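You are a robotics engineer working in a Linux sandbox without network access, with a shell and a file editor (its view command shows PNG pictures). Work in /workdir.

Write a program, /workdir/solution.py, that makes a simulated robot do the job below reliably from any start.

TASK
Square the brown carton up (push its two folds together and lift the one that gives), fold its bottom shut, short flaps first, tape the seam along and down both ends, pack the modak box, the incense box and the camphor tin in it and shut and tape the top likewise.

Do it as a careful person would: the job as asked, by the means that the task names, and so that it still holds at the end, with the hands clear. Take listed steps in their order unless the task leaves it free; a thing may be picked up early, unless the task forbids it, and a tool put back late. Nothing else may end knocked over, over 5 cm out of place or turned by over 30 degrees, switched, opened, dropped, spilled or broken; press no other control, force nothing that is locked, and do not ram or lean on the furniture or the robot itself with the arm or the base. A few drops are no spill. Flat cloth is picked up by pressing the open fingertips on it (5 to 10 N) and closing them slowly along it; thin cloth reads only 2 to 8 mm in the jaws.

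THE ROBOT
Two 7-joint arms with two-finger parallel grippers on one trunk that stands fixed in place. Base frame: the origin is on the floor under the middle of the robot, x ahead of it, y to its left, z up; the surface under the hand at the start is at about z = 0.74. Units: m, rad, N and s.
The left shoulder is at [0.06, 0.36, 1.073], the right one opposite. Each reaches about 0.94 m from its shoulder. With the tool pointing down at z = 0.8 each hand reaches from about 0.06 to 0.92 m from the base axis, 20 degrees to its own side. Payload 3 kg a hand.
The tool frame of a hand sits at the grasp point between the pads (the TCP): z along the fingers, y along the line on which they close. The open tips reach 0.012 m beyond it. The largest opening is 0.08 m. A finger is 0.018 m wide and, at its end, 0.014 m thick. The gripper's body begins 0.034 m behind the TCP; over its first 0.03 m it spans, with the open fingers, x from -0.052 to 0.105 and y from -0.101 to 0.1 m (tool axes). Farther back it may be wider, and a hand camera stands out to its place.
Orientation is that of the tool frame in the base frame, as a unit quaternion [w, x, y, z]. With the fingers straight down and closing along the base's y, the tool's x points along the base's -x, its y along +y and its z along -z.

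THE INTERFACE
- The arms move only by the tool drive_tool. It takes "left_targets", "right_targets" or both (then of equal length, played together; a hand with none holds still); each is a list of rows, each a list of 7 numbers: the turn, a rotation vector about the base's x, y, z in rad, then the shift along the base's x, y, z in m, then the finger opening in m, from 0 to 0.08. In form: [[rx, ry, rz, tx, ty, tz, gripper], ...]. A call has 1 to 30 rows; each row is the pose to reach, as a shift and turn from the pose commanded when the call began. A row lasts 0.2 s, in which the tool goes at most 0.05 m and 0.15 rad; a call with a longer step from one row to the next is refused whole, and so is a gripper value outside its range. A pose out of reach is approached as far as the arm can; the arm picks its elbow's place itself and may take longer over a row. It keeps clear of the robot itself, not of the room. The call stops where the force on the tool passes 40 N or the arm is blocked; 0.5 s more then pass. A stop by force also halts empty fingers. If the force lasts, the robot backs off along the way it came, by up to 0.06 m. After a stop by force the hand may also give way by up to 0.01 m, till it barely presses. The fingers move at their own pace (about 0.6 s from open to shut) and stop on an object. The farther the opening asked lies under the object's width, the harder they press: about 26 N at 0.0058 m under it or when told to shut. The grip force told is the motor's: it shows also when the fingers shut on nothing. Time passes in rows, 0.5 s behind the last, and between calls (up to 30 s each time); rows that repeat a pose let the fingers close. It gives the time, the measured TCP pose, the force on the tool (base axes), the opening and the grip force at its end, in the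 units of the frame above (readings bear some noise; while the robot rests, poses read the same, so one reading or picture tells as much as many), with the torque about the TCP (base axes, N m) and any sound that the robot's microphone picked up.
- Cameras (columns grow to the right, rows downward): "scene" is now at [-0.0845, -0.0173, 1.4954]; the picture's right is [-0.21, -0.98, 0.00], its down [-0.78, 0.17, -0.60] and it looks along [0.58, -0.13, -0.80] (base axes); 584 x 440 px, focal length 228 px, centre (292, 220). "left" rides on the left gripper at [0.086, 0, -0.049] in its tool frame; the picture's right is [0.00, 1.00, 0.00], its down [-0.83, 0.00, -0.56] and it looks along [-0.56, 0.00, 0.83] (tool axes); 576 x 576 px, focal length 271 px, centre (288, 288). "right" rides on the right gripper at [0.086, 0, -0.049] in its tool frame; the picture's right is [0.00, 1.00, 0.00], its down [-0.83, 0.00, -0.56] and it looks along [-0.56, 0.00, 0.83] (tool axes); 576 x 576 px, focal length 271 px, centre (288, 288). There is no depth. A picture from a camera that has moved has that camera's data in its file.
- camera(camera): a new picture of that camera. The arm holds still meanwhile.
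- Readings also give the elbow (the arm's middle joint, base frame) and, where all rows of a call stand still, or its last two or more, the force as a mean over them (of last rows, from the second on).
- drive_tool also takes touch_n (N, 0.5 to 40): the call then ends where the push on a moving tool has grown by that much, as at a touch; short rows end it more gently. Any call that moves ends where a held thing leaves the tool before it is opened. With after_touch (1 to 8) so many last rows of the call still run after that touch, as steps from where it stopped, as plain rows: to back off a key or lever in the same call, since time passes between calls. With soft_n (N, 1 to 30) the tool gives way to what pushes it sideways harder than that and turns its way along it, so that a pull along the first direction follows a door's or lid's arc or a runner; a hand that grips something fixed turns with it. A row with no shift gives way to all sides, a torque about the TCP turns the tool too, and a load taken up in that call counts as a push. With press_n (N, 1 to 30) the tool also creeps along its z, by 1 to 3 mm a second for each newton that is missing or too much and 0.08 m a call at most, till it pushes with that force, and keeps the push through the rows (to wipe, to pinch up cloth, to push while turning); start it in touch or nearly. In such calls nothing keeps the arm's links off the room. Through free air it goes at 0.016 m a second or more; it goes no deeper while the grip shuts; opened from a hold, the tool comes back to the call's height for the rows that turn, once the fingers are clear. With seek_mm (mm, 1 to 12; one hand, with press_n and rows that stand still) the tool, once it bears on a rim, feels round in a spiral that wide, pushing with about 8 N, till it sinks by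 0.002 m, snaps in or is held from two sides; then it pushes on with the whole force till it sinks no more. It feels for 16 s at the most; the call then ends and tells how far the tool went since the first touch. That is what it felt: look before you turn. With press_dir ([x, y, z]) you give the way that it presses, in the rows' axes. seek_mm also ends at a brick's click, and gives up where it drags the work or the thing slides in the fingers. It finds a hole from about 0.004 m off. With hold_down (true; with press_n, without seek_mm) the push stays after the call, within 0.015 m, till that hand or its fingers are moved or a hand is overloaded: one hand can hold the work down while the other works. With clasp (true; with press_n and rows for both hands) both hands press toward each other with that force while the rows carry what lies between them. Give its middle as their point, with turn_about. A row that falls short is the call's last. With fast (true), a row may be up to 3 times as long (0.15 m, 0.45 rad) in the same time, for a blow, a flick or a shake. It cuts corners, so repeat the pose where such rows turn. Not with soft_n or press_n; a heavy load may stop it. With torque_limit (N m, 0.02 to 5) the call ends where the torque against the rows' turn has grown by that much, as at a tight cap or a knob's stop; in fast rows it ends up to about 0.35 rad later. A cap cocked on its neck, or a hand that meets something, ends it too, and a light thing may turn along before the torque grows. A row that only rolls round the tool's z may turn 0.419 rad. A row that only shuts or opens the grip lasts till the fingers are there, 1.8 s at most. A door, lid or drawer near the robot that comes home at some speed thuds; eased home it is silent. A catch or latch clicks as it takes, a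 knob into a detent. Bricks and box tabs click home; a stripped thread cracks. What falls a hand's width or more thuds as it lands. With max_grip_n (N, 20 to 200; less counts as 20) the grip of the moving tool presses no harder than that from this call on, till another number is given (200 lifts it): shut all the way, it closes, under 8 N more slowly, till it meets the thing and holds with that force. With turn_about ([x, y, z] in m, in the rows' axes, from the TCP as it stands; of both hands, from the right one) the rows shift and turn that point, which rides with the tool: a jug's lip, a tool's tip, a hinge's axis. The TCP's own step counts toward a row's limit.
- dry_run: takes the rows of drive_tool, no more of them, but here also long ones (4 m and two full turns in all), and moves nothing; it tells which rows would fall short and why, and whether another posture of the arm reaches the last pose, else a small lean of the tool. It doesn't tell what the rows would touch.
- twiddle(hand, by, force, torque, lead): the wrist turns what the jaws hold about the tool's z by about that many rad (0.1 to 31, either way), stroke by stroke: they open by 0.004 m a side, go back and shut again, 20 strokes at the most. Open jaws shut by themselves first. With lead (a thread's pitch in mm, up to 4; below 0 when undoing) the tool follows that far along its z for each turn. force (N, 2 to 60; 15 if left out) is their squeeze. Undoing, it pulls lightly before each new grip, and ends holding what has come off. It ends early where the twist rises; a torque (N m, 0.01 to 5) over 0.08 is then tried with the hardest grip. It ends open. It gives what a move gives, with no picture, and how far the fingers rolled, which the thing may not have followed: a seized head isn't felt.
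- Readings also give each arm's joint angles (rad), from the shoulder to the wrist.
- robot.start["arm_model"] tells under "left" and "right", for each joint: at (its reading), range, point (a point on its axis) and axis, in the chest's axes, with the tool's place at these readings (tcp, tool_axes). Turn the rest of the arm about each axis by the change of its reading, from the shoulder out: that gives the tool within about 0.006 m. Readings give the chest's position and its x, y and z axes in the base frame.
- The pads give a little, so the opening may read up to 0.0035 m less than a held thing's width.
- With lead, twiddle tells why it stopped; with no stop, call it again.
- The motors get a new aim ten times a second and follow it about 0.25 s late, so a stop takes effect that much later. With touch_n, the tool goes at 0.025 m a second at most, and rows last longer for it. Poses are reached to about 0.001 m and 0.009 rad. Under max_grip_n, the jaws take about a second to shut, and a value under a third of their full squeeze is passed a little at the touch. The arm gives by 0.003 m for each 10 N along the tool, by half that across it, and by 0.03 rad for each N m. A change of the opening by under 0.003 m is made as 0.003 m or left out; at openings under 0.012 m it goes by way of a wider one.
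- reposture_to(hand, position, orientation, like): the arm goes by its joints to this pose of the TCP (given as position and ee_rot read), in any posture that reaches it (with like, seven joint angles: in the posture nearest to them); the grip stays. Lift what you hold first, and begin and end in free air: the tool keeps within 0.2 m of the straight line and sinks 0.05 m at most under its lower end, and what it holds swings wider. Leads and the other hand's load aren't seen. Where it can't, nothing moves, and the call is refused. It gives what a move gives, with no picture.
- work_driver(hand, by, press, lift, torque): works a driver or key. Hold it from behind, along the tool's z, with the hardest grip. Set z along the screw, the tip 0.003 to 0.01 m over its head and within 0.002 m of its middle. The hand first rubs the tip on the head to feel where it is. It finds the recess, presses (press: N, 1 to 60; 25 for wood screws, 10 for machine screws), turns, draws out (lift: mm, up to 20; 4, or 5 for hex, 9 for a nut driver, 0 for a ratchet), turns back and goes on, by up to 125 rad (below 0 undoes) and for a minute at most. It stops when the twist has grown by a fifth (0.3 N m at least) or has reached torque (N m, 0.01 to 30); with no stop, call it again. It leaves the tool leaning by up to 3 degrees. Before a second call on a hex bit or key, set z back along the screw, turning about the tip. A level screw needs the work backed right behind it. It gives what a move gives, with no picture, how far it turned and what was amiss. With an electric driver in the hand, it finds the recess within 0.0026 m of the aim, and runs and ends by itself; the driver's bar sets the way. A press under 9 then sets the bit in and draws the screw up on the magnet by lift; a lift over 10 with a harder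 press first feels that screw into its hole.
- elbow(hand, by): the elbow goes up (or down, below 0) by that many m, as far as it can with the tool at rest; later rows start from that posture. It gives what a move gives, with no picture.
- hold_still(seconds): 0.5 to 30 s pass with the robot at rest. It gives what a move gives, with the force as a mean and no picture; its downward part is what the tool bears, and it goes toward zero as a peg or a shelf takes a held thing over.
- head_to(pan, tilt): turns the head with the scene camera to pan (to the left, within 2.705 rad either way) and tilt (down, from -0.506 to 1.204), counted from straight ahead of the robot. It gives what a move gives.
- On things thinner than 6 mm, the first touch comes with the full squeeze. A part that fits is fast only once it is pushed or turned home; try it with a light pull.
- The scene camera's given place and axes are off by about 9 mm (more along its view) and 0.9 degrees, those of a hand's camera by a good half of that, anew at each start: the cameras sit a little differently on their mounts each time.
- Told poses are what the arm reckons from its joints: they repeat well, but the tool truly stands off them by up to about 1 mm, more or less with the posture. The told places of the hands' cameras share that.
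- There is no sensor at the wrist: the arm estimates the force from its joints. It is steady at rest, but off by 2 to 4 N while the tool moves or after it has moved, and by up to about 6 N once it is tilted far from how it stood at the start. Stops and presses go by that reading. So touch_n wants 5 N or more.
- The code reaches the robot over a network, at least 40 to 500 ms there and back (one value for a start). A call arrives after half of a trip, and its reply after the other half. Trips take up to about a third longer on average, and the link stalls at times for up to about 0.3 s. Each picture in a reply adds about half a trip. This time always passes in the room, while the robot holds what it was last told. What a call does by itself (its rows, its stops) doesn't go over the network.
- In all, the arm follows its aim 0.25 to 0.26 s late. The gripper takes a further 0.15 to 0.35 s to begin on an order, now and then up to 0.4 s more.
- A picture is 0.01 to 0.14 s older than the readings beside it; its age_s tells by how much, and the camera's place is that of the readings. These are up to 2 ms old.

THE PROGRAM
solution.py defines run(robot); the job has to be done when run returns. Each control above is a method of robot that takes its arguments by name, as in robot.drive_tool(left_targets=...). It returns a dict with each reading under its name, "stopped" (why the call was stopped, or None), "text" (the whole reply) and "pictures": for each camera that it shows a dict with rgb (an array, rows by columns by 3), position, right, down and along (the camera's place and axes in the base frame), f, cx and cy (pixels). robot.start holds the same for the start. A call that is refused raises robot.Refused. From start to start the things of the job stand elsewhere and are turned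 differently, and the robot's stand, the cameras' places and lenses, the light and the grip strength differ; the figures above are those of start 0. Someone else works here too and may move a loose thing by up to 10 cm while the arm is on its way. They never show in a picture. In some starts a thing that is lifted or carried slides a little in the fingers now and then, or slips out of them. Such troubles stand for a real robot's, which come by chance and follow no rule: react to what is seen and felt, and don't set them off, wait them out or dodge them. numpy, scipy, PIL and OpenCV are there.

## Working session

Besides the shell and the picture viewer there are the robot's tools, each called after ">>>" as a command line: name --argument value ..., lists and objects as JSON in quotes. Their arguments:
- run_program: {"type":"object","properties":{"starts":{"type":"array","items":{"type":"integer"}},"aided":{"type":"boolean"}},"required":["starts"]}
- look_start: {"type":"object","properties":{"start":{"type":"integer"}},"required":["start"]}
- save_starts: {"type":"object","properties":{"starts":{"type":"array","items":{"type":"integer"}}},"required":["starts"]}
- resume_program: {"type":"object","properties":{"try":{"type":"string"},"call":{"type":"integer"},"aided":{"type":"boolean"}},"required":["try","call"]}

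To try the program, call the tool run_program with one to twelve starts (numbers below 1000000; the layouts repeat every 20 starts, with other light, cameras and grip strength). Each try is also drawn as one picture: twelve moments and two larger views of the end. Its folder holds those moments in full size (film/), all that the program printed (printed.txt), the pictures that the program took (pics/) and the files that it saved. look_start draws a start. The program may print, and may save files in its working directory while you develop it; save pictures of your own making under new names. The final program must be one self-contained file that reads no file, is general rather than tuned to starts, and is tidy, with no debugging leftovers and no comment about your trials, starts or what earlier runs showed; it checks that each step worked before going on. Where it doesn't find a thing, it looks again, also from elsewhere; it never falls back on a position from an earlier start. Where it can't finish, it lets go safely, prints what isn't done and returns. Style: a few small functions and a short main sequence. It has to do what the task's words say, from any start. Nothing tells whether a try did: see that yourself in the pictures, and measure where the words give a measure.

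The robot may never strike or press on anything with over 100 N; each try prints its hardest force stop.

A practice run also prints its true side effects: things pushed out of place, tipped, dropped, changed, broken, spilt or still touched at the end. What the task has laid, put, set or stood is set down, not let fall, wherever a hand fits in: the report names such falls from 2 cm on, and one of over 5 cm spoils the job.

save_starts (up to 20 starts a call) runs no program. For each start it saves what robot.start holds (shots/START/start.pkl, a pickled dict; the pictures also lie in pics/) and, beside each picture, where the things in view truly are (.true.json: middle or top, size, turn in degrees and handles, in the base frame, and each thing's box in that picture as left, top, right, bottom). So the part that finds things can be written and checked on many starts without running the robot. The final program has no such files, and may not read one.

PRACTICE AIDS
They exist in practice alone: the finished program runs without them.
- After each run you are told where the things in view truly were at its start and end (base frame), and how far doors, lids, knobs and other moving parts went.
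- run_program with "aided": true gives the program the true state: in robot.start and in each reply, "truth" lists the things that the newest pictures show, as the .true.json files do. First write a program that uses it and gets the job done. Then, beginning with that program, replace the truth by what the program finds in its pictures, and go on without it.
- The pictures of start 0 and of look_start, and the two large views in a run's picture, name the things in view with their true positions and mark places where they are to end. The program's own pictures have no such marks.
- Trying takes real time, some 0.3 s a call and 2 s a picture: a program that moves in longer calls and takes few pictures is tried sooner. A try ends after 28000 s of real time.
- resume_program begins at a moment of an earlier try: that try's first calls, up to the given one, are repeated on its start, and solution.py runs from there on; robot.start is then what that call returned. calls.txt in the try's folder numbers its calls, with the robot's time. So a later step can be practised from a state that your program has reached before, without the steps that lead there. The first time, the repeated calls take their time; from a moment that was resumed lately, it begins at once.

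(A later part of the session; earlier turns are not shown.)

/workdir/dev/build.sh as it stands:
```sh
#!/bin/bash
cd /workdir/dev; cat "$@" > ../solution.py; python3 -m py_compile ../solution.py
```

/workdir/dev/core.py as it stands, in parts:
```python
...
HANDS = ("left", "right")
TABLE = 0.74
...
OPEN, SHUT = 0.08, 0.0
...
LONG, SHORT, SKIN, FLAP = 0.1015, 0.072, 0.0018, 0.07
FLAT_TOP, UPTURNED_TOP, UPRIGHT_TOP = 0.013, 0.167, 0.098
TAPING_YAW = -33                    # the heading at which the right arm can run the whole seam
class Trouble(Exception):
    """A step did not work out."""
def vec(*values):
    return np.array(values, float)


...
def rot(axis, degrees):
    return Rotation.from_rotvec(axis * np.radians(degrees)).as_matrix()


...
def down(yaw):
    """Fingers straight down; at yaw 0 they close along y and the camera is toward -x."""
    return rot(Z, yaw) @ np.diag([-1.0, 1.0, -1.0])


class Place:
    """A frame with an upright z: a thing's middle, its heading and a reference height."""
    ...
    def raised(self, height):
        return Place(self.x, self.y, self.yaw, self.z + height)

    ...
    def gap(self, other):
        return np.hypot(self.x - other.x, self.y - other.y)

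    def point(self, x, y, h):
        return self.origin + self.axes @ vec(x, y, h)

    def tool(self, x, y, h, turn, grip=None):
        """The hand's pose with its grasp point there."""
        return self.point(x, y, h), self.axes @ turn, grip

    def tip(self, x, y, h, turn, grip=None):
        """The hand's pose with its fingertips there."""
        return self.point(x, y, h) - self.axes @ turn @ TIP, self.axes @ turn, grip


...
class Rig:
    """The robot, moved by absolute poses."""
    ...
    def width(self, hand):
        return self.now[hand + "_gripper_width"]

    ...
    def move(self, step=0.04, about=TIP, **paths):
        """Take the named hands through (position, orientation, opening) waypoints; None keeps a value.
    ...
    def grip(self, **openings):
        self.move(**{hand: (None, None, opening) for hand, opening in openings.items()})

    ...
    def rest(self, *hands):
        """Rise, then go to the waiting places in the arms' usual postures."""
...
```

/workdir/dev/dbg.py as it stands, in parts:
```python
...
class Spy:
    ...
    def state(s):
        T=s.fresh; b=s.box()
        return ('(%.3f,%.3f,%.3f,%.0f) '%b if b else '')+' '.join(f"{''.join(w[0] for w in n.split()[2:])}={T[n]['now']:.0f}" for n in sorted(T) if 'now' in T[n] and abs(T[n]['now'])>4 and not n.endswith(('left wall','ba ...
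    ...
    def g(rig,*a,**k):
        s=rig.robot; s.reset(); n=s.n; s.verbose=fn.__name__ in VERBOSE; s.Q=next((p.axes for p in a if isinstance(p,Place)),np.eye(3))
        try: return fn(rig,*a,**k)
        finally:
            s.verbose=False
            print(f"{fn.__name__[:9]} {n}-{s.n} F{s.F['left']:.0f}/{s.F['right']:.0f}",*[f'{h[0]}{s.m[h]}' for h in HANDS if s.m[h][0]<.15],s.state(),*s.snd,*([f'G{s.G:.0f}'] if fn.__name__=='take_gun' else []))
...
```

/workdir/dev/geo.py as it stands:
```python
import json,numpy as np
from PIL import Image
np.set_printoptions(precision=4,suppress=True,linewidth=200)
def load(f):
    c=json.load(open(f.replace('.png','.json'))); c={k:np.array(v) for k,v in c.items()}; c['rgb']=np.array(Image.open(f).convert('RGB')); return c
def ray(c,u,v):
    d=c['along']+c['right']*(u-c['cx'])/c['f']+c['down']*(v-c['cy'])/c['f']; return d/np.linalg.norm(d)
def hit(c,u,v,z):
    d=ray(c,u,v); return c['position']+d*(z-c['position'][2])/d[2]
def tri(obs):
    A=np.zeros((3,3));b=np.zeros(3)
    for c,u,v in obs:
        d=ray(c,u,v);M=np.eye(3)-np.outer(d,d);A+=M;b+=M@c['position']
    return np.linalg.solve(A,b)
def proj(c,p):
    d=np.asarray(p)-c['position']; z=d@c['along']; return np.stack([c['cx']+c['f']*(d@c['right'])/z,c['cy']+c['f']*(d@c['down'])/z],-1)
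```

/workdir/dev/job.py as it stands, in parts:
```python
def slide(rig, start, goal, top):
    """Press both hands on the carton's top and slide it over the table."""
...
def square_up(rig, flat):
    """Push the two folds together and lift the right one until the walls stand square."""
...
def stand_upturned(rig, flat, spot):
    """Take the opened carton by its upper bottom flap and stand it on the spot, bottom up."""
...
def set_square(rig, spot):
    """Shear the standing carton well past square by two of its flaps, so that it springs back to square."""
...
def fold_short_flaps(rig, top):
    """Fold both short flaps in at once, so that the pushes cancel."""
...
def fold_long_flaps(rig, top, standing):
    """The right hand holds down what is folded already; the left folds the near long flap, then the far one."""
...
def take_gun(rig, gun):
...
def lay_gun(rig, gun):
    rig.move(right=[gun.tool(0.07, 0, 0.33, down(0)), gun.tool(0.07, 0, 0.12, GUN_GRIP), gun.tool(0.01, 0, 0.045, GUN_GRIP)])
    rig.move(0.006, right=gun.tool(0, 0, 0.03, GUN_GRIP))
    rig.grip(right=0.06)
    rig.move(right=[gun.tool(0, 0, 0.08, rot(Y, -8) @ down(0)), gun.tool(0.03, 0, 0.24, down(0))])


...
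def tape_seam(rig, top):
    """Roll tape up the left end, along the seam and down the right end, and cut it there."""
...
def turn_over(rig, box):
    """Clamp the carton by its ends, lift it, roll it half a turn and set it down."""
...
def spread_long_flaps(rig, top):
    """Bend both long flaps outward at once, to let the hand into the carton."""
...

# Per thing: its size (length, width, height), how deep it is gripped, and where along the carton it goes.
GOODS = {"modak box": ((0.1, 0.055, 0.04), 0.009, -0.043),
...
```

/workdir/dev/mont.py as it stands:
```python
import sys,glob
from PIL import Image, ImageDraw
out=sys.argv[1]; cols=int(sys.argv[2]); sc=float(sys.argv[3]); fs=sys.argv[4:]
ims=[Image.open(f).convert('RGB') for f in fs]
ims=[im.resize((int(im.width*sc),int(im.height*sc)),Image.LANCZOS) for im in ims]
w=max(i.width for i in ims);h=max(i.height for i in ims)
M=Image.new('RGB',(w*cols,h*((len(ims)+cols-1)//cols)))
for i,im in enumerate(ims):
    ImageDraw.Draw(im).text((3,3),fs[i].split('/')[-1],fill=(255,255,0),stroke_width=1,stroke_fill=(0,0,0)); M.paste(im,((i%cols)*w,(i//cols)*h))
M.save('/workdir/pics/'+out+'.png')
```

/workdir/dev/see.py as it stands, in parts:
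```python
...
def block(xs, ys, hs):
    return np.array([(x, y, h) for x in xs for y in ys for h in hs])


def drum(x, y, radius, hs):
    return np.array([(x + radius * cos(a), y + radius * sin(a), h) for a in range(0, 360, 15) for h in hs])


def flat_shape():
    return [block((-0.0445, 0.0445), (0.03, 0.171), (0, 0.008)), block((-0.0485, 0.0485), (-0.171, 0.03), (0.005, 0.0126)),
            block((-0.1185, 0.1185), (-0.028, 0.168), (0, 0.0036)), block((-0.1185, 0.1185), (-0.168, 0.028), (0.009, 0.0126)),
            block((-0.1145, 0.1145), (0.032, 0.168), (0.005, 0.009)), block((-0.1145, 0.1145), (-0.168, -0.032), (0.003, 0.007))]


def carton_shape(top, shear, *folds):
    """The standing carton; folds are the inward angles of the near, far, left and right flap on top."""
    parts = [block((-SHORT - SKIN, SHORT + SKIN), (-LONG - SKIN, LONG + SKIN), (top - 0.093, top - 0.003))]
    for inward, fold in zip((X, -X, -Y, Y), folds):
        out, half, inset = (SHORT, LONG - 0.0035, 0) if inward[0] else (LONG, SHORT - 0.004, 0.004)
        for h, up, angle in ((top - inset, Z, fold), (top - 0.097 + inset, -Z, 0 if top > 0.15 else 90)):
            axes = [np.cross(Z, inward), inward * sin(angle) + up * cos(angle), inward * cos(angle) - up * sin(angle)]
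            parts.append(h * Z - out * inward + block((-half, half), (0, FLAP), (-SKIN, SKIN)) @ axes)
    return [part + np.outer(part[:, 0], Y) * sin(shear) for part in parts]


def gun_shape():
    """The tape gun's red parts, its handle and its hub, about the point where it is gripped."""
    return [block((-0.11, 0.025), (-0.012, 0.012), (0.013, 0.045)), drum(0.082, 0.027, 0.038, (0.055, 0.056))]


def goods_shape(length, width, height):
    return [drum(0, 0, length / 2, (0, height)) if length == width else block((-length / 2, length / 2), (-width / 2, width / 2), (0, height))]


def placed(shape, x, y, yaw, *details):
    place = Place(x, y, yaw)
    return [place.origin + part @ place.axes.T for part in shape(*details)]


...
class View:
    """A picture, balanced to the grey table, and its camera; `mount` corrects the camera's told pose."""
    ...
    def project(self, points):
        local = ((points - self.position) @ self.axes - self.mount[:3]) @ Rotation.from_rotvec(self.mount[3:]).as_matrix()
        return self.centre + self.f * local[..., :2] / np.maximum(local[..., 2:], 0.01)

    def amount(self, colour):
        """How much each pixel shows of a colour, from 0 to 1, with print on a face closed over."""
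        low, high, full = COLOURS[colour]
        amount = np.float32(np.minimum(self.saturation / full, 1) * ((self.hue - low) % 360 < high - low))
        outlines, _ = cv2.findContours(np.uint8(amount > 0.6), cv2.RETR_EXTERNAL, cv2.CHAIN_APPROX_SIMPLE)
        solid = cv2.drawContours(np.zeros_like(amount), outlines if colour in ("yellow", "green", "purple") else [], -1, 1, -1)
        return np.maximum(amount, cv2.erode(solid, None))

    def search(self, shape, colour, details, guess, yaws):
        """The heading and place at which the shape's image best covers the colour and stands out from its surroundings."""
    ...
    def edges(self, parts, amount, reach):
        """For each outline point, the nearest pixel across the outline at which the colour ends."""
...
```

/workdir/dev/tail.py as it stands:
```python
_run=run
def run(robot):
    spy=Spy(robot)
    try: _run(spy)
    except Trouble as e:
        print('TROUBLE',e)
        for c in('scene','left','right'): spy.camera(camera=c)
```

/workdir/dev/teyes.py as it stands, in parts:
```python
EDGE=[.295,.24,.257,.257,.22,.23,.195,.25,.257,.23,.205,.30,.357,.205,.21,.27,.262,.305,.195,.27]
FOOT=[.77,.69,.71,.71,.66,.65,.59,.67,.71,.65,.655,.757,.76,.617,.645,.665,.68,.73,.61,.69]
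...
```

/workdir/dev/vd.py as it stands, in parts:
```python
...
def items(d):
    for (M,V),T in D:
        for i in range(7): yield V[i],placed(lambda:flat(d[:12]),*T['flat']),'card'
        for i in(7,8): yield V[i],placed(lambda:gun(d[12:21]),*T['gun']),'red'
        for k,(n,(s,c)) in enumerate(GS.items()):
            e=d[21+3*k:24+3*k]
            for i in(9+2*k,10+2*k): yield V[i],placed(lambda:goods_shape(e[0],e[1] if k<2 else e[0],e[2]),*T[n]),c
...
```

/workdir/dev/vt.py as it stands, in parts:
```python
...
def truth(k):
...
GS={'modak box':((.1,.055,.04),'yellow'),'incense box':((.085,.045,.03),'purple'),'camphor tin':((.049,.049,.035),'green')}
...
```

View /workdir/pics/a.png

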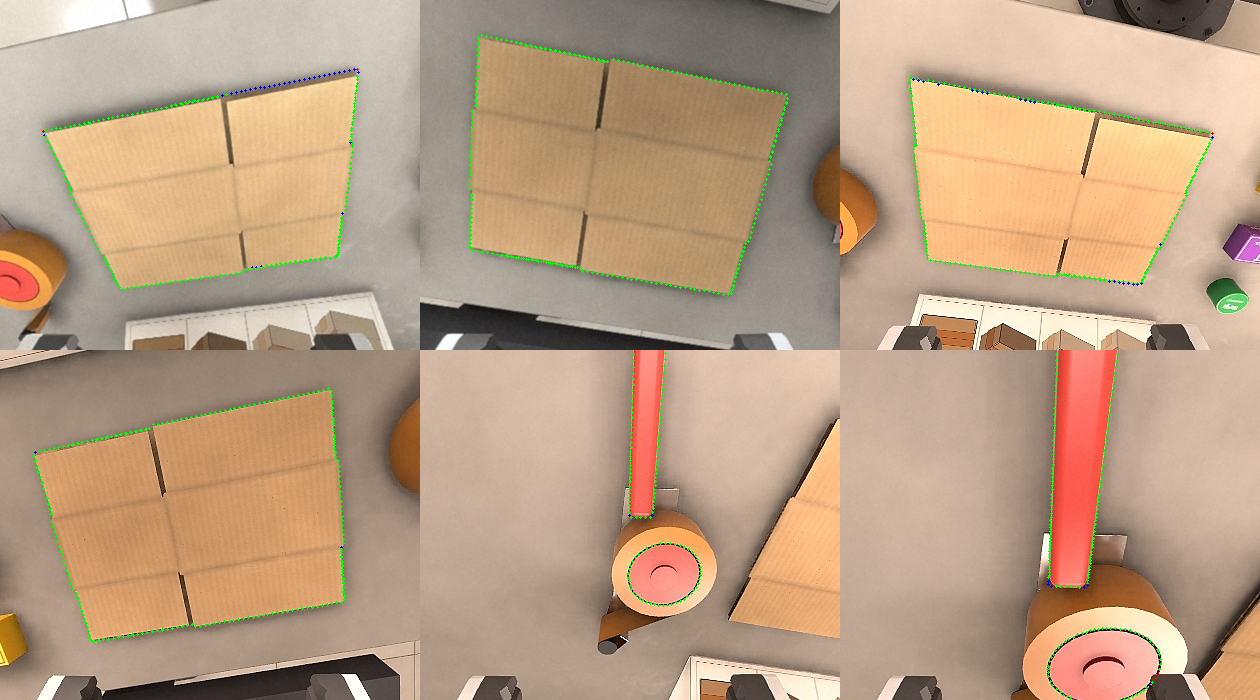

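```bash
cd /workdir/dev; cat teyes.py | head -20; python3 - <<'EOT'
import re
s=open('see.py').read()
a=s.index('def flat_shape'); b=s.index('def carton_shape')
s=s[:a]+'''def lying_shape(angle):
    """The carton on its side with its short walls raised by the angle; flat, it is centred on the origin."""
    heel, slope, parts = vec(0, 0.171, 0.002), rot(X, -angle), []
    for start, axes, length, wall in ((heel, np.eye(3), 0.202, 0.0495), (heel + 0.002 * Z, slope, 0.141, 0.0455),
                                      (heel - 0.202 * Y + 0.001 * Z, slope, 0.141, 0.0455),
                                      (heel - 0.141 * slope @ Y + 0.004 * Z, np.eye(3), 0.202, 0.0495)):
        parts += [start + block((-half, half), (inset - length, -inset), (-SKIN, SKIN)) @ axes.T
                  for half, inset in ((wall, 0), (0.119, 0.003))]
    return parts


'''+s[b:]
s=s.replace('''[block((-0.11, 0.025), (-0.012, 0.012), (0.013, 0.045)), drum(0.082, 0.027, 0.038, (0.055, 0.056))]''','''[block((-0.099, 0.032), (-0.011, 0.011), (0.03, 0.043)), drum(0.09, 0.027, 0.0375, (0.054, 0.055))]''')
open('see.py','w').write(s)
EOT
cat > vs.py <<'EOT'
from vt import *
src=open('teyes.py').read(); exec('\n'.join(l for l in src.split('\n') if l.startswith(('EDGE','FOOT'))))
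def dist(P,poly): return min(-cv2.pointPolygonTest(cv2.convexHull(np.float32(poly[:,:2]*1e3)),(float(p[0]*1e3),float(p[1]*1e3)),True) for p in P)
for k in range(20):
    T=truth(k); F=np.concatenate(placed(lying_shape,*T['flat'],2)); G={n:placed(lambda:goods_shape(*GS[n][0]),*T[n])[0] for n in GS}; gun=np.concatenate(placed(gun_shape,*T['gun']))
    near=min(p[:,0].min() for p in[F,gun,*G.values()]); far=F[:,0].max(); N=list(GS); cl=[]
    for i in(0,1):
        w=GS[N[i]][0][1]; P=np.concatenate(placed(lambda:[block((-.009,0,.009),(-w/2,w/2),[0])],*T[N[i]])); cl.append(min(dist(P,G[n]) for n in N[i+1:]))
    print(k,'edge %.3f near-edge %.3f foot %.3f foot-far %.3f flat %.3f %.3f'%(EDGE[k],near-EDGE[k],FOOT[k],FOOT[k]-far,*T['flat'][:2]),'yl %.3f yr %.3f'%(min(g[:,1].min() for g in G.values()),Place(*T['gun']).point(.09,.027,0)[1]+.06),'gap %.0f %.0f'%tuple(cl),'tin %.2f %.2f'%tuple(T['camphor tin'][:2]))
EOT
python3 vs.py
```

```text
EDGE=[.295,.24,.257,.257,.22,.23,.195,.25,.257,.23,.205,.30,.357,.205,.21,.27,.262,.305,.195,.27]
FOOT=[.77,.69,.71,.71,.66,.65,.59,.67,.71,.65,.655,.757,.76,.617,.645,.665,.68,.73,.61,.69]
FLATS=[(.465,-.287),(.464,-.199),(.503,-.288),(.458,-.192),(.423,-.254),(.433,-.124),(.384,-.179),(.467,-.265),(.404,-.159),(.463,-.292),(.442,-.179),(.481,-.251),(.555,-.113),(.378,-.168),(.405,-.132),(.46,-.2),(.479,-.17),(.469,-.137),(.41,-.25),(.48,-.127)]
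class Eyes:
    def __init__(s,rig): s.rig=rig
    def T(s): s.rig.robot.camera(camera='scene'); return s.rig.robot.fresh
    def survey(s):
        T=s.T(); flat=s.carton(None,FLAT_TOP,T); gun=s.gun(None,T); goods={n:s.thing(n,None,T) for n in GOODS}
        k=int(np.argmin([np.hypot(flat.x-a,flat.y-b) for a,b in FLATS])); print('layout',k)
        yl=min(p.point(i*GOODS[n][0][0]/2,j*GOODS[n][0][1]/2,0)[1] for n,p in goods.items() for i in(-1,1) for j in(-1,1) if n!='camphor tin'); yl=min(yl,goods['camphor tin'].y-.0245)
        return flat,gun,goods,EDGE[k],FOOT[k],(yl,gun.point(.082,.027,0)[1]+.06)
    def carton(s,guess,top,T=None):
        T=T or s.T(); W={n.split()[2]:vec(*t['centre']) for n,t in T.items() if n.endswith(' wall')}
        if 'brown carton' in T: W['front']=vec(*T['brown carton']['centre'])
        if top==FLAT_TOP:
            d=(W['left']-W['back'])*vec(1,1,0); d/=np.linalg.norm(d); c=W['left']-.1*d; return Place(c[0],c[1],np.degrees(np.arctan2(d[1],d[0]))-90)
        b=s.rig.robot.box()
        if b is None: s.rig.robot.camera(camera='left'); b=s.rig.robot.box()
        if b is None: print('no truth'); return guess
        c,yaw=b[:2],b[3]
0 edge 0.295 near-edge -0.020 foot 0.770 foot-far 0.114 flat 0.466 -0.287 yl -0.069 yr -0.500 gap 87 22 tin 0.59 -0.02
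1 edge 0.240 near-edge 0.071 foot 0.690 foot-far 0.099 flat 0.465 -0.199 yl 0.088 yr -0.404 gap 78 35 tin 0.56 0.13
2 edge 0.257 near-edge 0.049 foot 0.710 foot-far 0.027 flat 0.503 -0.288 yl -0.060 yr -0.492 gap 56 33 tin 0.56 -0.02
3 edge 0.257 near-edge 0.075 foot 0.710 foot-far 0.125 flat 0.459 -0.192 yl 0.053 yr -0.433 gap 58 57 tin 0.58 0.15
4 edge 0.220 near-edge 0.049 foot 0.660 foot-far 0.105 flat 0.423 -0.254 yl -0.012 yr -0.456 gap 65 27 tin 0.51 0.02
5 edge 0.230 near-edge 0.063 foot 0.650 foot-far 0.077 flat 0.433 -0.124 yl 0.102 yr -0.383 gap 68 34 tin 0.57 0.17
6 edge 0.195 near-edge 0.065 foot 0.590 foot-far 0.083 flat 0.383 -0.178 yl 0.099 yr -0.373 gap 31 88 tin 0.51 0.12
7 edge 0.250 near-edge 0.038 foot 0.670 foot-far 0.024 flat 0.467 -0.265 yl -0.021 yr -0.475 gap 73 52 tin 0.60 0.06
8 edge 0.257 near-edge -0.010 foot 0.710 foot-far 0.150 flat 0.404 -0.159 yl 0.097 yr -0.362 gap 44 101 tin 0.58 0.14
9 edge 0.230 near-edge 0.090 foot 0.650 foot-far 0.044 flat 0.463 -0.292 yl -0.074 yr -0.493 gap 64 38 tin 0.57 -0.01
10 edge 0.205 near-edge 0.066 foot 0.655 foot-far 0.040 flat 0.443 -0.179 yl 0.041 yr -0.426 gap 63 77 tin 0.55 0.12
11 edge 0.300 near-edge 0.023 foot 0.757 foot-far 0.118 flat 0.481 -0.251 yl 0.011 yr -0.473 gap 77 76 tin 0.63 0.10
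12 edge 0.357 near-edge 0.057 foot 0.760 foot-far 0.070 flat 0.555 -0.113 yl 0.102 yr -0.372 gap 19 85 tin 0.69 0.17
13 edge 0.205 near-edge 0.030 foot 0.617 foot-far 0.097 flat 0.378 -0.168 yl 0.070 yr -0.363 gap 29 73 tin 0.52 0.19
14 edge 0.210 near-edge 0.025 foot 0.645 foot-far 0.071 flat 0.404 -0.132 yl 0.071 yr -0.364 gap 62 38 tin 0.51 0.18
15 edge 0.270 near-edge 0.051 foot 0.665 foot-far 0.086 flat 0.460 -0.200 yl 0.060 yr -0.424 gap 50 53 tin 0.57 0.11
16 edge 0.262 near-edge 0.044 foot 0.680 foot-far 0.048 flat 0.479 -0.170 yl 0.036 yr -0.425 gap 123 36 tin 0.59 0.10
17 edge 0.305 near-edge 0.022 foot 0.730 foot-far 0.121 flat 0.468 -0.138 yl 0.137 yr -0.333 gap 61 51 tin 0.65 0.21
18 edge 0.195 near-edge 0.076 foot 0.610 foot-far 0.081 flat 0.410 -0.250 yl 0.010 yr -0.474 gap 50 53 tin 0.52 0.06
19 edge 0.270 near-edge 0.030 foot 0.690 foot-far 0.073 flat 0.480 -0.127 yl 0.075 yr -0.358 gap 49 90 tin 0.56 0.20
```

```bash
cd /workdir/dev; cat > eyes.py <<'EOT'
CAMERA, SIGHT = vec(0.086, 0, -0.049), vec(-0.41, 0, 0.91)      # a hand's camera and its clear line of sight
SLACK = vec(0.03, 0.03, 15)                                     # how far a place and a heading may be off
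SIZES = {"modak box": (0.1, 0.055, 0.04), "incense box": (0.085, 0.045, 0.03), "camphor tin": (0.048, 0.048, 0.035)}

# Per thing: its shape, its colour and the headings that are tried for it.
KINDS = {"flat carton": (lambda: lying_shape(2), "card", range(-45, 46, 9)),
         "tape gun": (gun_shape, "red", range(-60, 61, 10)),
         "modak box": (lambda: goods_shape(*SIZES["modak box"]), "yellow", range(-170, 0, 20)),
         "incense box": (lambda: goods_shape(*SIZES["incense box"]), "purple", range(-170, 0, 20)),
         "camphor tin": (lambda: goods_shape(*SIZES["camphor tin"]), "green", [-90])}


def gaze(target, yaw, pitch, distance):
    """The hand's pose that has the target in clear view of its camera."""
    turn = rot(Z, yaw) @ rot(Y, pitch) @ down(0)
    return target - turn @ (CAMERA + distance * SIGHT), turn, OPEN


def refine(view, name, guess):
    """A thing's place near the guess, or None."""
    shape, colour, yaws = KINDS[name]
    (x, y, yaw), share = fit([view], shape, colour, vec(guess.x, guess.y, guess.yaw), SLACK)
    return Place(x, y, yaw if len(yaws) > 1 else guess.yaw) if share > 0.45 else None


def pick_out(view, name):
    """A thing's place anywhere in the view, or None."""
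    shape, colour, yaws = KINDS[name]
    return refine(view, name, view.search(shape, colour, (), view.search(shape, colour, (), Place(0.45, -0.15), yaws), yaws))


class Eyes:
    """The three cameras, with the corrections of their mounts."""

    def __init__(self, rig):
        self.rig, self.mounts = rig, {camera: np.zeros(6) for camera in ("scene", *HANDS)}

    def view(self, camera):
        return View(self.rig.robot.camera(camera=camera)["pictures"][camera], self.mounts[camera])

    def views(self):
        """Ever more views of the table: from the head, then from each hand."""
        yield self.view("scene")
        for hand, y, yaw in (("left", 0.1, -170), ("right", -0.45, 170), ("left", -0.15, -90), ("right", -0.2, 90)):
            self.rig.move(**{hand: gaze(vec(0.45, y, TABLE), yaw, 0, 0.45)})
            view = self.view(hand)
            self.rig.rest(hand)
            yield view

    def find(self, name):
        for view in self.views():
            place = pick_out(view, name)
            if place:
                return place
        raise Trouble(f"the {name} is nowhere to be seen")

    def calibrate(self):
        """Correct the cameras' mounts until views of the flat carton from all sides agree."""
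        flat, views = self.find("flat carton"), [self.view("scene")]
        for hand, side in zip(HANDS, (1, -1)):
            for yaw, pitch, distance in ((20, 0, 0.24), (90, 0, 0.48), (170, 15, 0.24)):
                self.rig.move(**{hand: gaze(flat.origin, -side * yaw, pitch, distance)})
                views.append(self.view(hand))
            self.rig.rest(hand)
        for mount in self.mounts.values():
            mount[:] = 0
        slack = np.concatenate([SLACK, *(size * vec(0.009, 0.009, 0.018, 0.016, 0.016, 0.016) for size in (1, 0.55, 0.55))])
        _, share = fit(views, *KINDS["flat carton"][:2], vec(flat.x, flat.y, flat.yaw), slack, list(self.mounts.values()))
        if share < 0.7:
            raise Trouble("the views of the flat carton do not agree")

    def close_in(self, hand, name, ahead, low):
        """Come down over a thing, looking on the way, until it proves to lie where it was last seen."""
        place = None
        for _ in range(4):
            place = place or self.find(name)
            self.rig.move(**{hand: place.tip(ahead, 0, 0.24, down(0), OPEN)})
            place = pick_out(self.view(hand), name)
            if not place:
                self.rig.rest(hand)
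                continue
            self.rig.move(**{hand: [place.tip(ahead, 0, h, down(0)) for h in (0.2, low)]})
            seen = refine(self.view(hand), name, place)
            if seen and seen.gap(place) < 0.01:
                return seen
        raise Trouble(f"the {name} is not where it was seen")

    def carton(self, guess, shape, details, slack):
        """Look at the carton from the head and over both its ends; gives its place and details."""
        self.rig.rest()
        self.last = [self.view("scene")]
        height = max(0.3, np.concatenate(shape(*details))[:, 2].max() + 0.18)
        for _ in range(3):
            self.rig.move(left=guess.tool(0, 0.15, height, down(-90), OPEN), right=guess.tool(0, -0.15, height, down(90), OPEN))
            self.last[1:] = [self.view(hand) for hand in HANDS]
            self.rig.rest()
            values, share = fit(self.last, shape, "card", vec(guess.x, guess.y, guess.yaw, *details), vec(*SLACK, *slack))
            if share > 0.6:
                return Place(*values[:3]), values[3:]
            self.last = [self.view("scene")]
            guess = self.last[0].search(shape, "card", details, guess, range(-54, 55, 6))
        raise Trouble("the carton does not look as it should")

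    def lying(self, guess, angle):
        """The place of the carton on its side, and the angle to which it is opened."""
        place, (angle,) = self.carton(guess, lying_shape, [angle], [angle / 3])
        return place, angle

    def standing(self, guess, top, folds):
        """The place of the standing carton, how far it is out of square, and the angles of its upper flaps."""
        place, (shear, *folds) = self.carton(guess, lambda *details: carton_shape(top, *details), [0, *folds], [4, 15, 15, 15, 15])
        return place, shear, vec(*folds)
EOT
python3 - <<'EOT'
s=open('job.py').read()
a=s.index('# Per thing: its size')
s=s[:a]+'''# Per thing: how deep it is gripped, and where along the carton it goes.
GOODS = {"modak box": (0.009, -0.043), "incense box": (0.02, -0.043), "camphor tin": (0.008, 0.043)}


def pack(rig, eyes, name, box):
    """Take a thing by its top and lower it into the carton until the hand rests on the long flaps."""
    (_, width, height), (depth, along) = SIZES[name], GOODS[name]
    thing = eyes.close_in("left", name, 0, 0.08)
    rig.move(left=thing.tip(0, 0, 0.06, down(0), width + 0.014))
    rig.grip(left=width + 0.014)
    rig.move(0.012, left=thing.tip(0, 0, height - depth, down(0)))
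    rig.grip(left=SHUT)
    rig.move(left=thing.tip(0, 0, 0.25, down(0)))
    turn = down(-90 if along < 0 else -250)
    rig.move(left=[box.tip(0, along / 2, 0.25, down(-90 if along < 0 else -170)), box.tip(0, along, 0.25, turn), box.tip(0, along, 0.12, turn)])
    if abs(rig.width("left") - width) > 0.005:
        raise Trouble(f"the {name} is not in the hand")
    rig.move(0.008, left=box.tip(0, along, 0.049, turn))
    rig.grip(left=width + 0.008)
    rig.move(0.02, left=box.tip(0, along, 0.25, turn))
    rig.rest("left")


UP, SPREAD, FOLDED, TAPED = (0, 0, 0, 0), (-48, -48, 0, 0), (50, 50, 88, 88), (90, 90, 90, 90)


def bring(rig, look, box, goal, top):
    """Slide the carton to the goal and tell where it then is."""
    for _ in range(3):
        slide(rig, box, goal, top)
        box = look(goal)[0]
        if box.gap(goal) < 0.015 and abs(box.yaw - goal.yaw) < 4:
            return box
    raise Trouble("the carton does not slide to its place")


def close_and_tape(rig, eyes, box, top, standing, spot, gun_goal):
    fold_short_flaps(rig, box.raised(top))
    fold_long_flaps(rig, box.raised(top), standing)
    box = bring(rig, lambda guess: eyes.standing(guess, top, FOLDED), eyes.standing(box, top, FOLDED)[0], spot, top)
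    take_gun(rig, eyes.close_in("right", "tape gun", 0.03, 0.12))
    tape_seam(rig, box.raised(top))
    lay_gun(rig, gun_goal)
    return eyes.standing(box, top, TAPED)[0]


def lay_out(places):
    """Where the carton is opened, stands and is taped, and where the gun waits: clear of all things and on the table."""
    corners = {name: np.concatenate(placed(KINDS[name][0], place.x, place.y, place.yaw)) for name, place in places.items()}
    near, far = min(points[:, 0].min() for points in corners.values()), corners["flat carton"][:, 0].max()
    left, right = min(corners[name][:, 1].min() for name in GOODS), corners["tape gun"][:, 1].max() + 0.022
    x, y = max(near + 0.1, np.clip(far - 0.12, 0.44, 0.46)), min(-0.12, max(left - 0.21, (left + right) / 2 - 0.02))
    gun = places["tape gun"]
    return (Place(max(x, 0.46), y), Place(x, y),
            Place(max(near + 0.05, np.clip(far - 0.2, 0.38, 0.42)), np.clip(y, -0.2, -0.17), TAPING_YAW),
            Place(gun.x, gun.y - np.clip(right - y + 0.26, 0, 0.04), gun.yaw))


def run(robot):
    rig = Rig(robot)
    eyes = Eyes(rig)
    rig.rest()
    eyes.calibrate()
    places = {name: eyes.find(name) for name in KINDS}
    flat_spot, spot, taping_spot, parked = lay_out(places)

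    flat = bring(rig, lambda guess: eyes.lying(guess, 2), eyes.lying(places["flat carton"], 2)[0], flat_spot, FLAT_TOP)
    square_up(rig, flat)
    eyes.lying(Place(flat.x, flat.y - 0.033, flat.yaw), 40)
    stand_upturned(rig, flat, spot)
    set_square(rig, spot)
    box = eyes.standing(spot, UPTURNED_TOP, UP)[0]
    box = close_and_tape(rig, eyes, box, UPTURNED_TOP, 0, taping_spot, parked)
    box = bring(rig, lambda guess: eyes.standing(guess, UPTURNED_TOP, TAPED), box, spot, UPTURNED_TOP)
    turn_over(rig, box)
    box = eyes.standing(box, UPRIGHT_TOP, UP)[0]
    spread_long_flaps(rig, box.raised(UPRIGHT_TOP))
    box = eyes.standing(box, UPRIGHT_TOP, SPREAD)[0]
    for name in GOODS:
        pack(rig, eyes, name, box)
    box = close_and_tape(rig, eyes, eyes.standing(box, UPRIGHT_TOP, SPREAD)[0], UPRIGHT_TOP, -49, taping_spot, places["tape gun"])
'''
open('job.py','w').write(s)
s=open('dbg.py').read()
if 'logged fit' not in s:
    s+='''
# logged fit
_fit=fit; SPY=[]; _si=Spy.__init__
def _init(s,r): _si(s,r); SPY.append(s)
Spy.__init__=_init
_vi=View.__init__
def _vinit(s,p,m): _vi(s,p,m); s.rgb=p['rgb']; s.n=SPY[0].n; s.truth=dict(SPY[0].fresh)
View.__init__=_vinit
def fit(views,shape,colour,start,slack,mounts=()):
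    v,q=_fit(views,shape,colour,start,slack,mounts); s=SPY[0]; t=''; T={k:x for w in views for k,x in w.truth.items()}
    n={'yellow':'modak box','purple':'incense box','green':'camphor tin','red':'red tape gun'}.get(colour)
    if n in T:
        x=T[n]; c=vec(*x['centre']) if colour!='red' else vec(*x['handles'][0])+.04*rot(Z,x['yaw'])@X
        t='err %.0f %.0f %.0f'%(*(v[:2]-c[:2])*1e3,(v[2]-x['yaw']+90)%180-90 if colour!='green' else 0)
    elif colour=='card': s.fresh=T; t=s.state()+' '+' '.join('%s=%.0f'%(k[13:17],T[k]['now']) for k in T if k.endswith(('left wall','right wall')))
    print(f'  see {views[-1].n} {colour}{len(views)} {v[0]:.3f} {v[1]:.3f}',*['%.0f'%a if i>1 else '%.1f'%a for i,a in enumerate(v[2:])],f'q{q:.2f}',t,*[(m*[1e3,1e3,1e3,57.3,57.3,57.3]).round(1) for m in mounts])
    if len(views)==3:
        ims=[]
        for w in views:
            parts=placed(shape,*v); im=w.rgb.copy(); k,_,tt,f=w.edges(parts,w.amount(colour),.004); P=w.project(k@np.concatenate(parts))
            for p,a,g in zip(P,tt,f): cv2.circle(im,tuple(np.int32(p+.5)),1,(0,255,0) if g and np.linalg.norm(p-a)<1.5 else (0,0,255) if g else (255,0,0),-1)
            c=np.int32(np.clip(P.mean(0),150,(im.shape[1]-150,im.shape[0]-150))) if len(P) else (200,200); ims.append(im[c[1]-150:c[1]+150,c[0]-150:c[0]+150])
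        cv2.imwrite(f'see_{views[-1].n:03d}.png',np.hstack(ims)[...,::-1])
    return v,q
'''
    open('dbg.py','w').write(s)
EOT
./build.sh core.py see.py eyes.py job.py dbg.py tail.py
```

```text
(no output)
```

>>> run_program --starts '[35]' --aided true

```text
start 35: the program ran to its end; ended at 247 s after 152 calls; force stops 0; side effects: none; picture: runs/063_start35/film.png
truly, at the start (base frame, m): brown carton middle [0.459, -0.13, 0.742], turned -90.0 degrees; modak box middle [0.37, 0.11, 0.76], turned -90.0 degrees; brown carton inside top [0.417, -0.13, 0.813], turned -90.0 degrees; incense box middle [0.47, 0.11, 0.755], turned -90.0 degrees; camphor tin middle [0.57, 0.11, 0.757], turned -90.0 degrees; brown carton back wall middle [0.459, -0.27, 0.751], turned to 178.0 degrees (shut 90.0, open 0.0); brown carton back bottom flap middle [0.376, -0.27, 0.751], turned to 0.0 degrees (shut 90.0, open 0.0); brown carton back top flap middle [0.543, -0.27, 0.751], turned to 0.0 degrees (shut 90.0, open 0.0); brown carton front bottom flap middle [0.376, -0.13, 0.742], turned to 0.0 degrees (shut 90.0, open 0.0); brown carton left wall middle [0.459, -0.1, 0.748], turned to 2.0 degrees (shut 90.0, open 0.0); brown carton front top flap middle [0.543, -0.13, 0.742], turned to 0.0 degrees (shut 90.0, open 0.0); brown carton left bottom flap middle [0.38, -0.1, 0.748], turned to 0.0 degrees (shut 90.0, open 0.0); red tape gun middle [0.47, -0.5, 0.769], turned 10.0 degrees; brown carton left top flap middle [0.539, -0.1, 0.748], turned to 0.0 degrees (shut 90.0, open 0.0); carton leaflet middle [0.76, -0.18, 0.873], turned -90.0 degrees
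truly, at the end (base frame, m): brown carton middle [0.321, -0.127, 0.859], turned -125.0 degrees; modak box middle [0.37, 0.11, 0.76], turned -90.0 degrees; incense box middle [0.47, 0.11, 0.755], turned -90.0 degrees; camphor tin middle [0.57, 0.11, 0.757], turned -90.0 degrees; red tape gun middle [0.481, -0.583, 0.769], turned 21.0 degrees; brown carton back bottom flap middle [0.414, -0.197, 0.93], turned to 50.2 degrees (shut 90.0, open 0.0); brown carton back wall middle [0.437, -0.212, 0.859], turned to 91.5 degrees (shut 90.0, open 0.0); brown carton right bottom flap middle [0.342, -0.225, 0.904], turned to 87.9 degrees (shut 90.0, open 0.0); brown carton right wall middle [0.321, -0.253, 0.859], turned to 88.5 degrees (shut 90.0, open 0.0); brown carton left bottom flap middle [0.416, -0.115, 0.904], turned to 88.0 degrees (shut 90.0, open 0.0); brown carton left wall middle [0.437, -0.086, 0.859], turned to 88.5 degrees (shut 90.0, open 0.0); brown carton back top flap middle [0.438, -0.213, 0.775], turned to -1.4 degrees (shut 90.0, open 0.0); brown carton right top flap middle [0.321, -0.253, 0.779], turned to 0.9 degrees (shut 90.0, open 0.0); brown carton front bottom flap middle [0.344, -0.143, 0.929], turned to 52.1 degrees (shut 90.0, open 0.0); brown carton left top flap middle [0.438, -0.086, 0.779], turned to -1.3 degrees (shut 90.0, open 0.0)
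truly, parts that move: brown carton back wall turns from 90 (shut) to 0 (open) degrees: 178 at the start, 45 to 178 on the way, 91.5 at the end; brown carton back bottom flap turns from 90 (shut) to 0 (open) degrees: 0 at the start, -11.3 to 90 on the way, 50.2 at the end; brown carton back top flap turns from 90 (shut) to 0 (open) degrees: 0 at the start, -1.4 to 2.5 on the way, -1.4 at the end; brown carton front bottom flap turns from 90 (shut) to 0 (open) degrees: 0 at the start, -1.4 to 90.3 on the way, 52.1 at the end; brown carton left wall turns from 90 (shut) to 0 (open) degrees: 2 at the start, 2 to 135 on the way, 88.5 at the end; brown carton front top flap turns from 90 (shut) to 0 (open) degrees: 0 at the start, 0 to 18.5 on the way, 5.4 at the end; brown carton left bottom flap turns from 90 (shut) to 0 (open) degrees: 0 at the start, -12.2 to 107.4 on the way, 88 at the end; brown carton left top flap turns from 90 (shut) to 0 (open) degrees: 0 at the start, -1.6 to 0 on the way, -1.3 at the end
  see 4 card1 0.440 -0.185 0.2 q0.77 (0.459,-0.130,0.742,0)  left=2
  see 19 card7 0.459 -0.199 -0.6 q0.88 (0.415,-0.200,0.746,0)  left=2 [  1.  -24.4  -8.2  -0.2   0.7   0.8] [ 0.   1.3  0.3  0.3 -0.1  0.7] [ -4.4   1.3 -18.3   0.1   0.    0.6]
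  see 22 card1 0.459 -0.199 -0.6 q1.00 (0.417,-0.130,0.813,0)  left=2
  see 23 red1 0.416 -0.523 9.7 q0.79 err -4 3 -0
  see 24 yellow1 0.377 0.108 -94.5 q0.83 err 7 -2 -5
  see 25 purple1 0.475 0.108 -90.4 q0.75 err 5 -2 -0
  see 26 green1 0.574 0.107 -87.9 q1.00 err 4 -3 0
  see 33 card3 0.460 -0.200 -0.5 2.3 q0.95 (0.459,-0.200,0.746,0)  left=2 righ=2
slide 36-43 F7/12 (0.461,-0.156,0.746,1) 
  see 50 card3 0.460 -0.156 0.4 2.4 q0.94 (0.461,-0.156,0.746,1)  left=2 righ=2
square_up 53-62 F26/27 (0.458,-0.179,0.786,1) rw=38
  see 69 card3 0.459 -0.193 -0.2 37.7 q0.88 (0.458,-0.179,0.786,1) rw=38 righ=38 left=38
stand_upt 72-79 F11/2 (0.465,-0.161,0.859,-1) rw=39
set_squar 79-86 F7/9 (0.463,-0.154,0.859,2) rw=87
  see 93 card3 0.464 -0.153 2.0 -3.5 1 -1 -2 -4 q0.76 (0.463,-0.154,0.859,2) rw=87 left=87 righ=87
fold_shor 96-100 F7/6 (0.461,-0.157,0.859,3) lbf=54 rbf=53 rw=87
fold_long 100-115 F11/16 (0.461,-0.166,0.859,2) bbf=42 fbf=52 lbf=88 rbf=87 rw=88
  see 122 card3 0.462 -0.165 1.2 -1.1 52 43 91 87 q0.80 (0.461,-0.166,0.859,2) bbf=42 fbf=52 lbf=88 rbf=87 rw=88 righ=88 left=88
slide 125-130 F10/14 r(0.1, 4) (0.379,-0.169,0.859,-35) bbf=50 fbf=52 ftf=5 lbf=88 rbf=88 rw=88
  see 137 card3 0.381 -0.169 -35.6 -1.5 53 51 77 79 q0.82 (0.379,-0.169,0.859,-35) bbf=50 fbf=52 ftf=5 lbf=88 rbf=88 rw=88 righ=88 left=88
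  see 141 red1 0.417 -0.523 9.5 q0.79 err -4 3 -0
  see 143 red1 0.421 -0.527 9.6 q0.93 err 1 -1 -0
  see 145 red1 0.421 -0.527 9.6 q0.97 err 1 -1 -0
  [149] l [0.42 0.2  1.08] F[ 2. -0. -1.] T-0.19 w0.0797 r [ 0.49  -0.515  0.987] F[-2.  1. -1.] T0.00 w0.0000 (0.379,-0.169,0.859,-35) bbf=50 fbf=52 stopped in row 14 (right hand): the held thing left the tool; the commanded pose is now the measured one
     q [array([ 0.46, -0.48, -0.04,  2.53, -0.02,  1.09, -0.61]), array([-0.51, -0.19,  0.16,  2.54,  0.13,  0.7 , -0.62])]
take_gun 145-149 F3/4 (0.379,-0.169,0.859,-35) bbf=50 fbf=52 lbf=88 rbf=88 rw=88 G44
TROUBLE stopped in row 14 (right hand): the held thing left the tool; the commanded pose is now the measured one
```

```bash
cd /workdir/dev; ls ../runs/063_start35; tail -12 ../runs/063_start35/calls.txt | cut -c1-200; python3 mont.py a 1 1 ../runs/063_start35/see_{069,093,122,137}.png
```

```text
calls.txt
film
film.png
pics
printed.txt
see_033.png
see_050.png
see_069.png
see_093.png
see_122.png
see_137.png
solution.py
truth_004_scene.json
truth_005_scene.json
truth_007_left.json
truth_009_left.json
truth_011_left.json
truth_015_right.json
truth_017_right.json
truth_019_right.json
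truth_022_scene.json
truth_023_scene.json
truth_024_scene.json
truth_025_scene.json
truth_026_scene.json
truth_030_scene.json
truth_032_left.json
truth_033_right.json
truth_047_scene.json
truth_049_left.json
truth_050_right.json
truth_066_scene.json
truth_068_left.json
truth_069_right.json
truth_090_scene.json
truth_092_left.json
truth_093_right.json
truth_119_scene.json
truth_121_left.json
truth_122_right.json
truth_134_scene.json
truth_136_left.json
truth_137_right.json
truth_141_scene.json
truth_143_right.json
truth_145_right.json
truth_150_scene.json
truth_151_left.json
truth_152_right.json
141 233.6 s camera
142 235.9 s drive_tool
143 236.0 s camera
144 237.7 s drive_tool
145 237.8 s camera
146 240.2 s drive_tool
147 241.6 s drive_tool
148 243.2 s drive_tool
149 246.4 s drive_tool
150 246.5 s camera
151 246.6 s camera
152 246.7 s camera
```

View /workdir/pics/a.png

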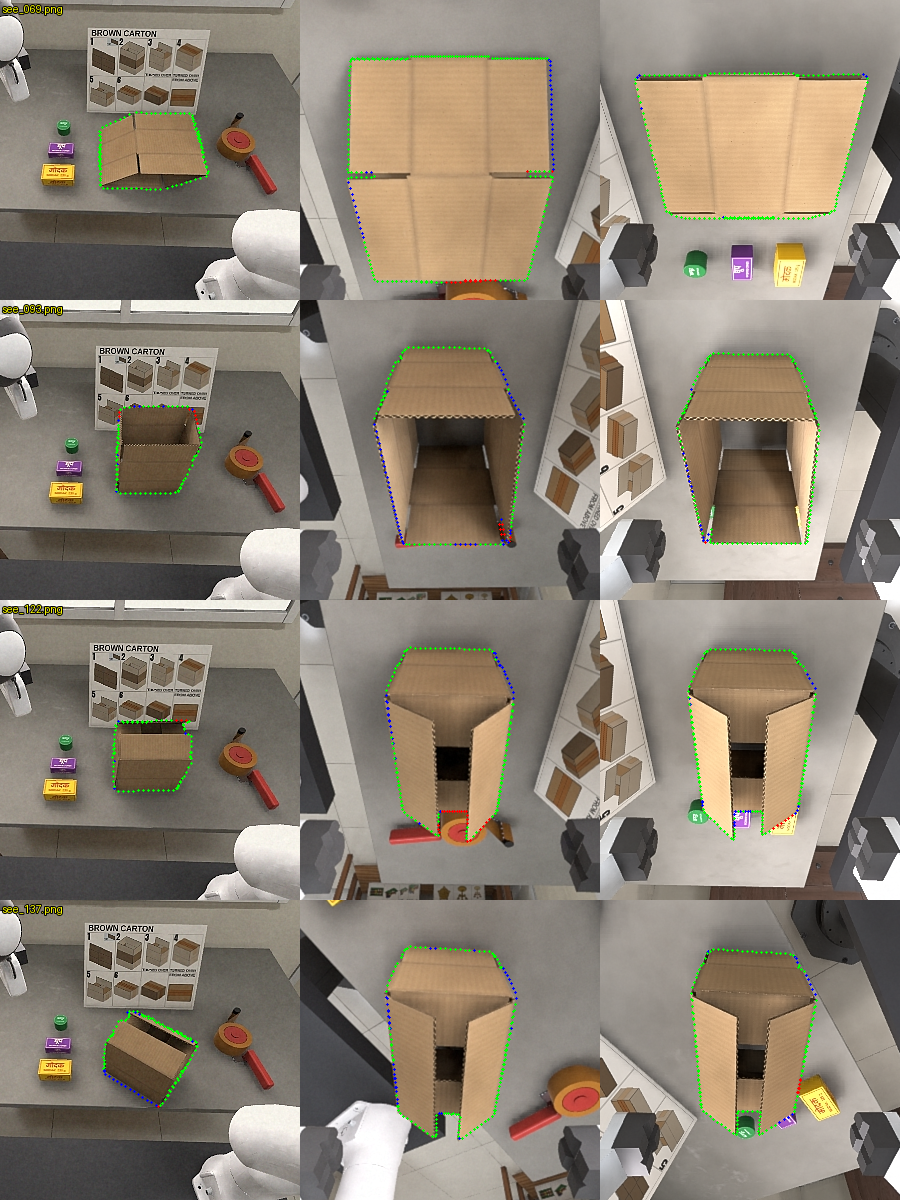

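```bash
cd /workdir/dev; ls ../runs/063_start35/pics | tail -12 | tr '\n' ' '; ls ../runs/063_start35/film | tr '\n' ' '; P=($(ls ../runs/063_start35/pics/*.png | tail -4)); python3 mont.py a 3 0.7 ${P[0]} ${P[1]} ${P[3]} $(ls ../runs/063_start35/film/* | tail -3)
```

```text
167_scene.json 167_scene.png 169_right.json 169_right.png 171_right.json 171_right.png 177_scene.json 177_scene.png 178_left.json 178_left.png 179_right.json 179_right.png 00_0s.png 01_12s.png 02_32s.png 03_33s.png 04_56s.png 05_81s.png 06_95s.png 07_121s.png 08_151s.png 09_199s.png 10_225s.png 11_247s.png 
```

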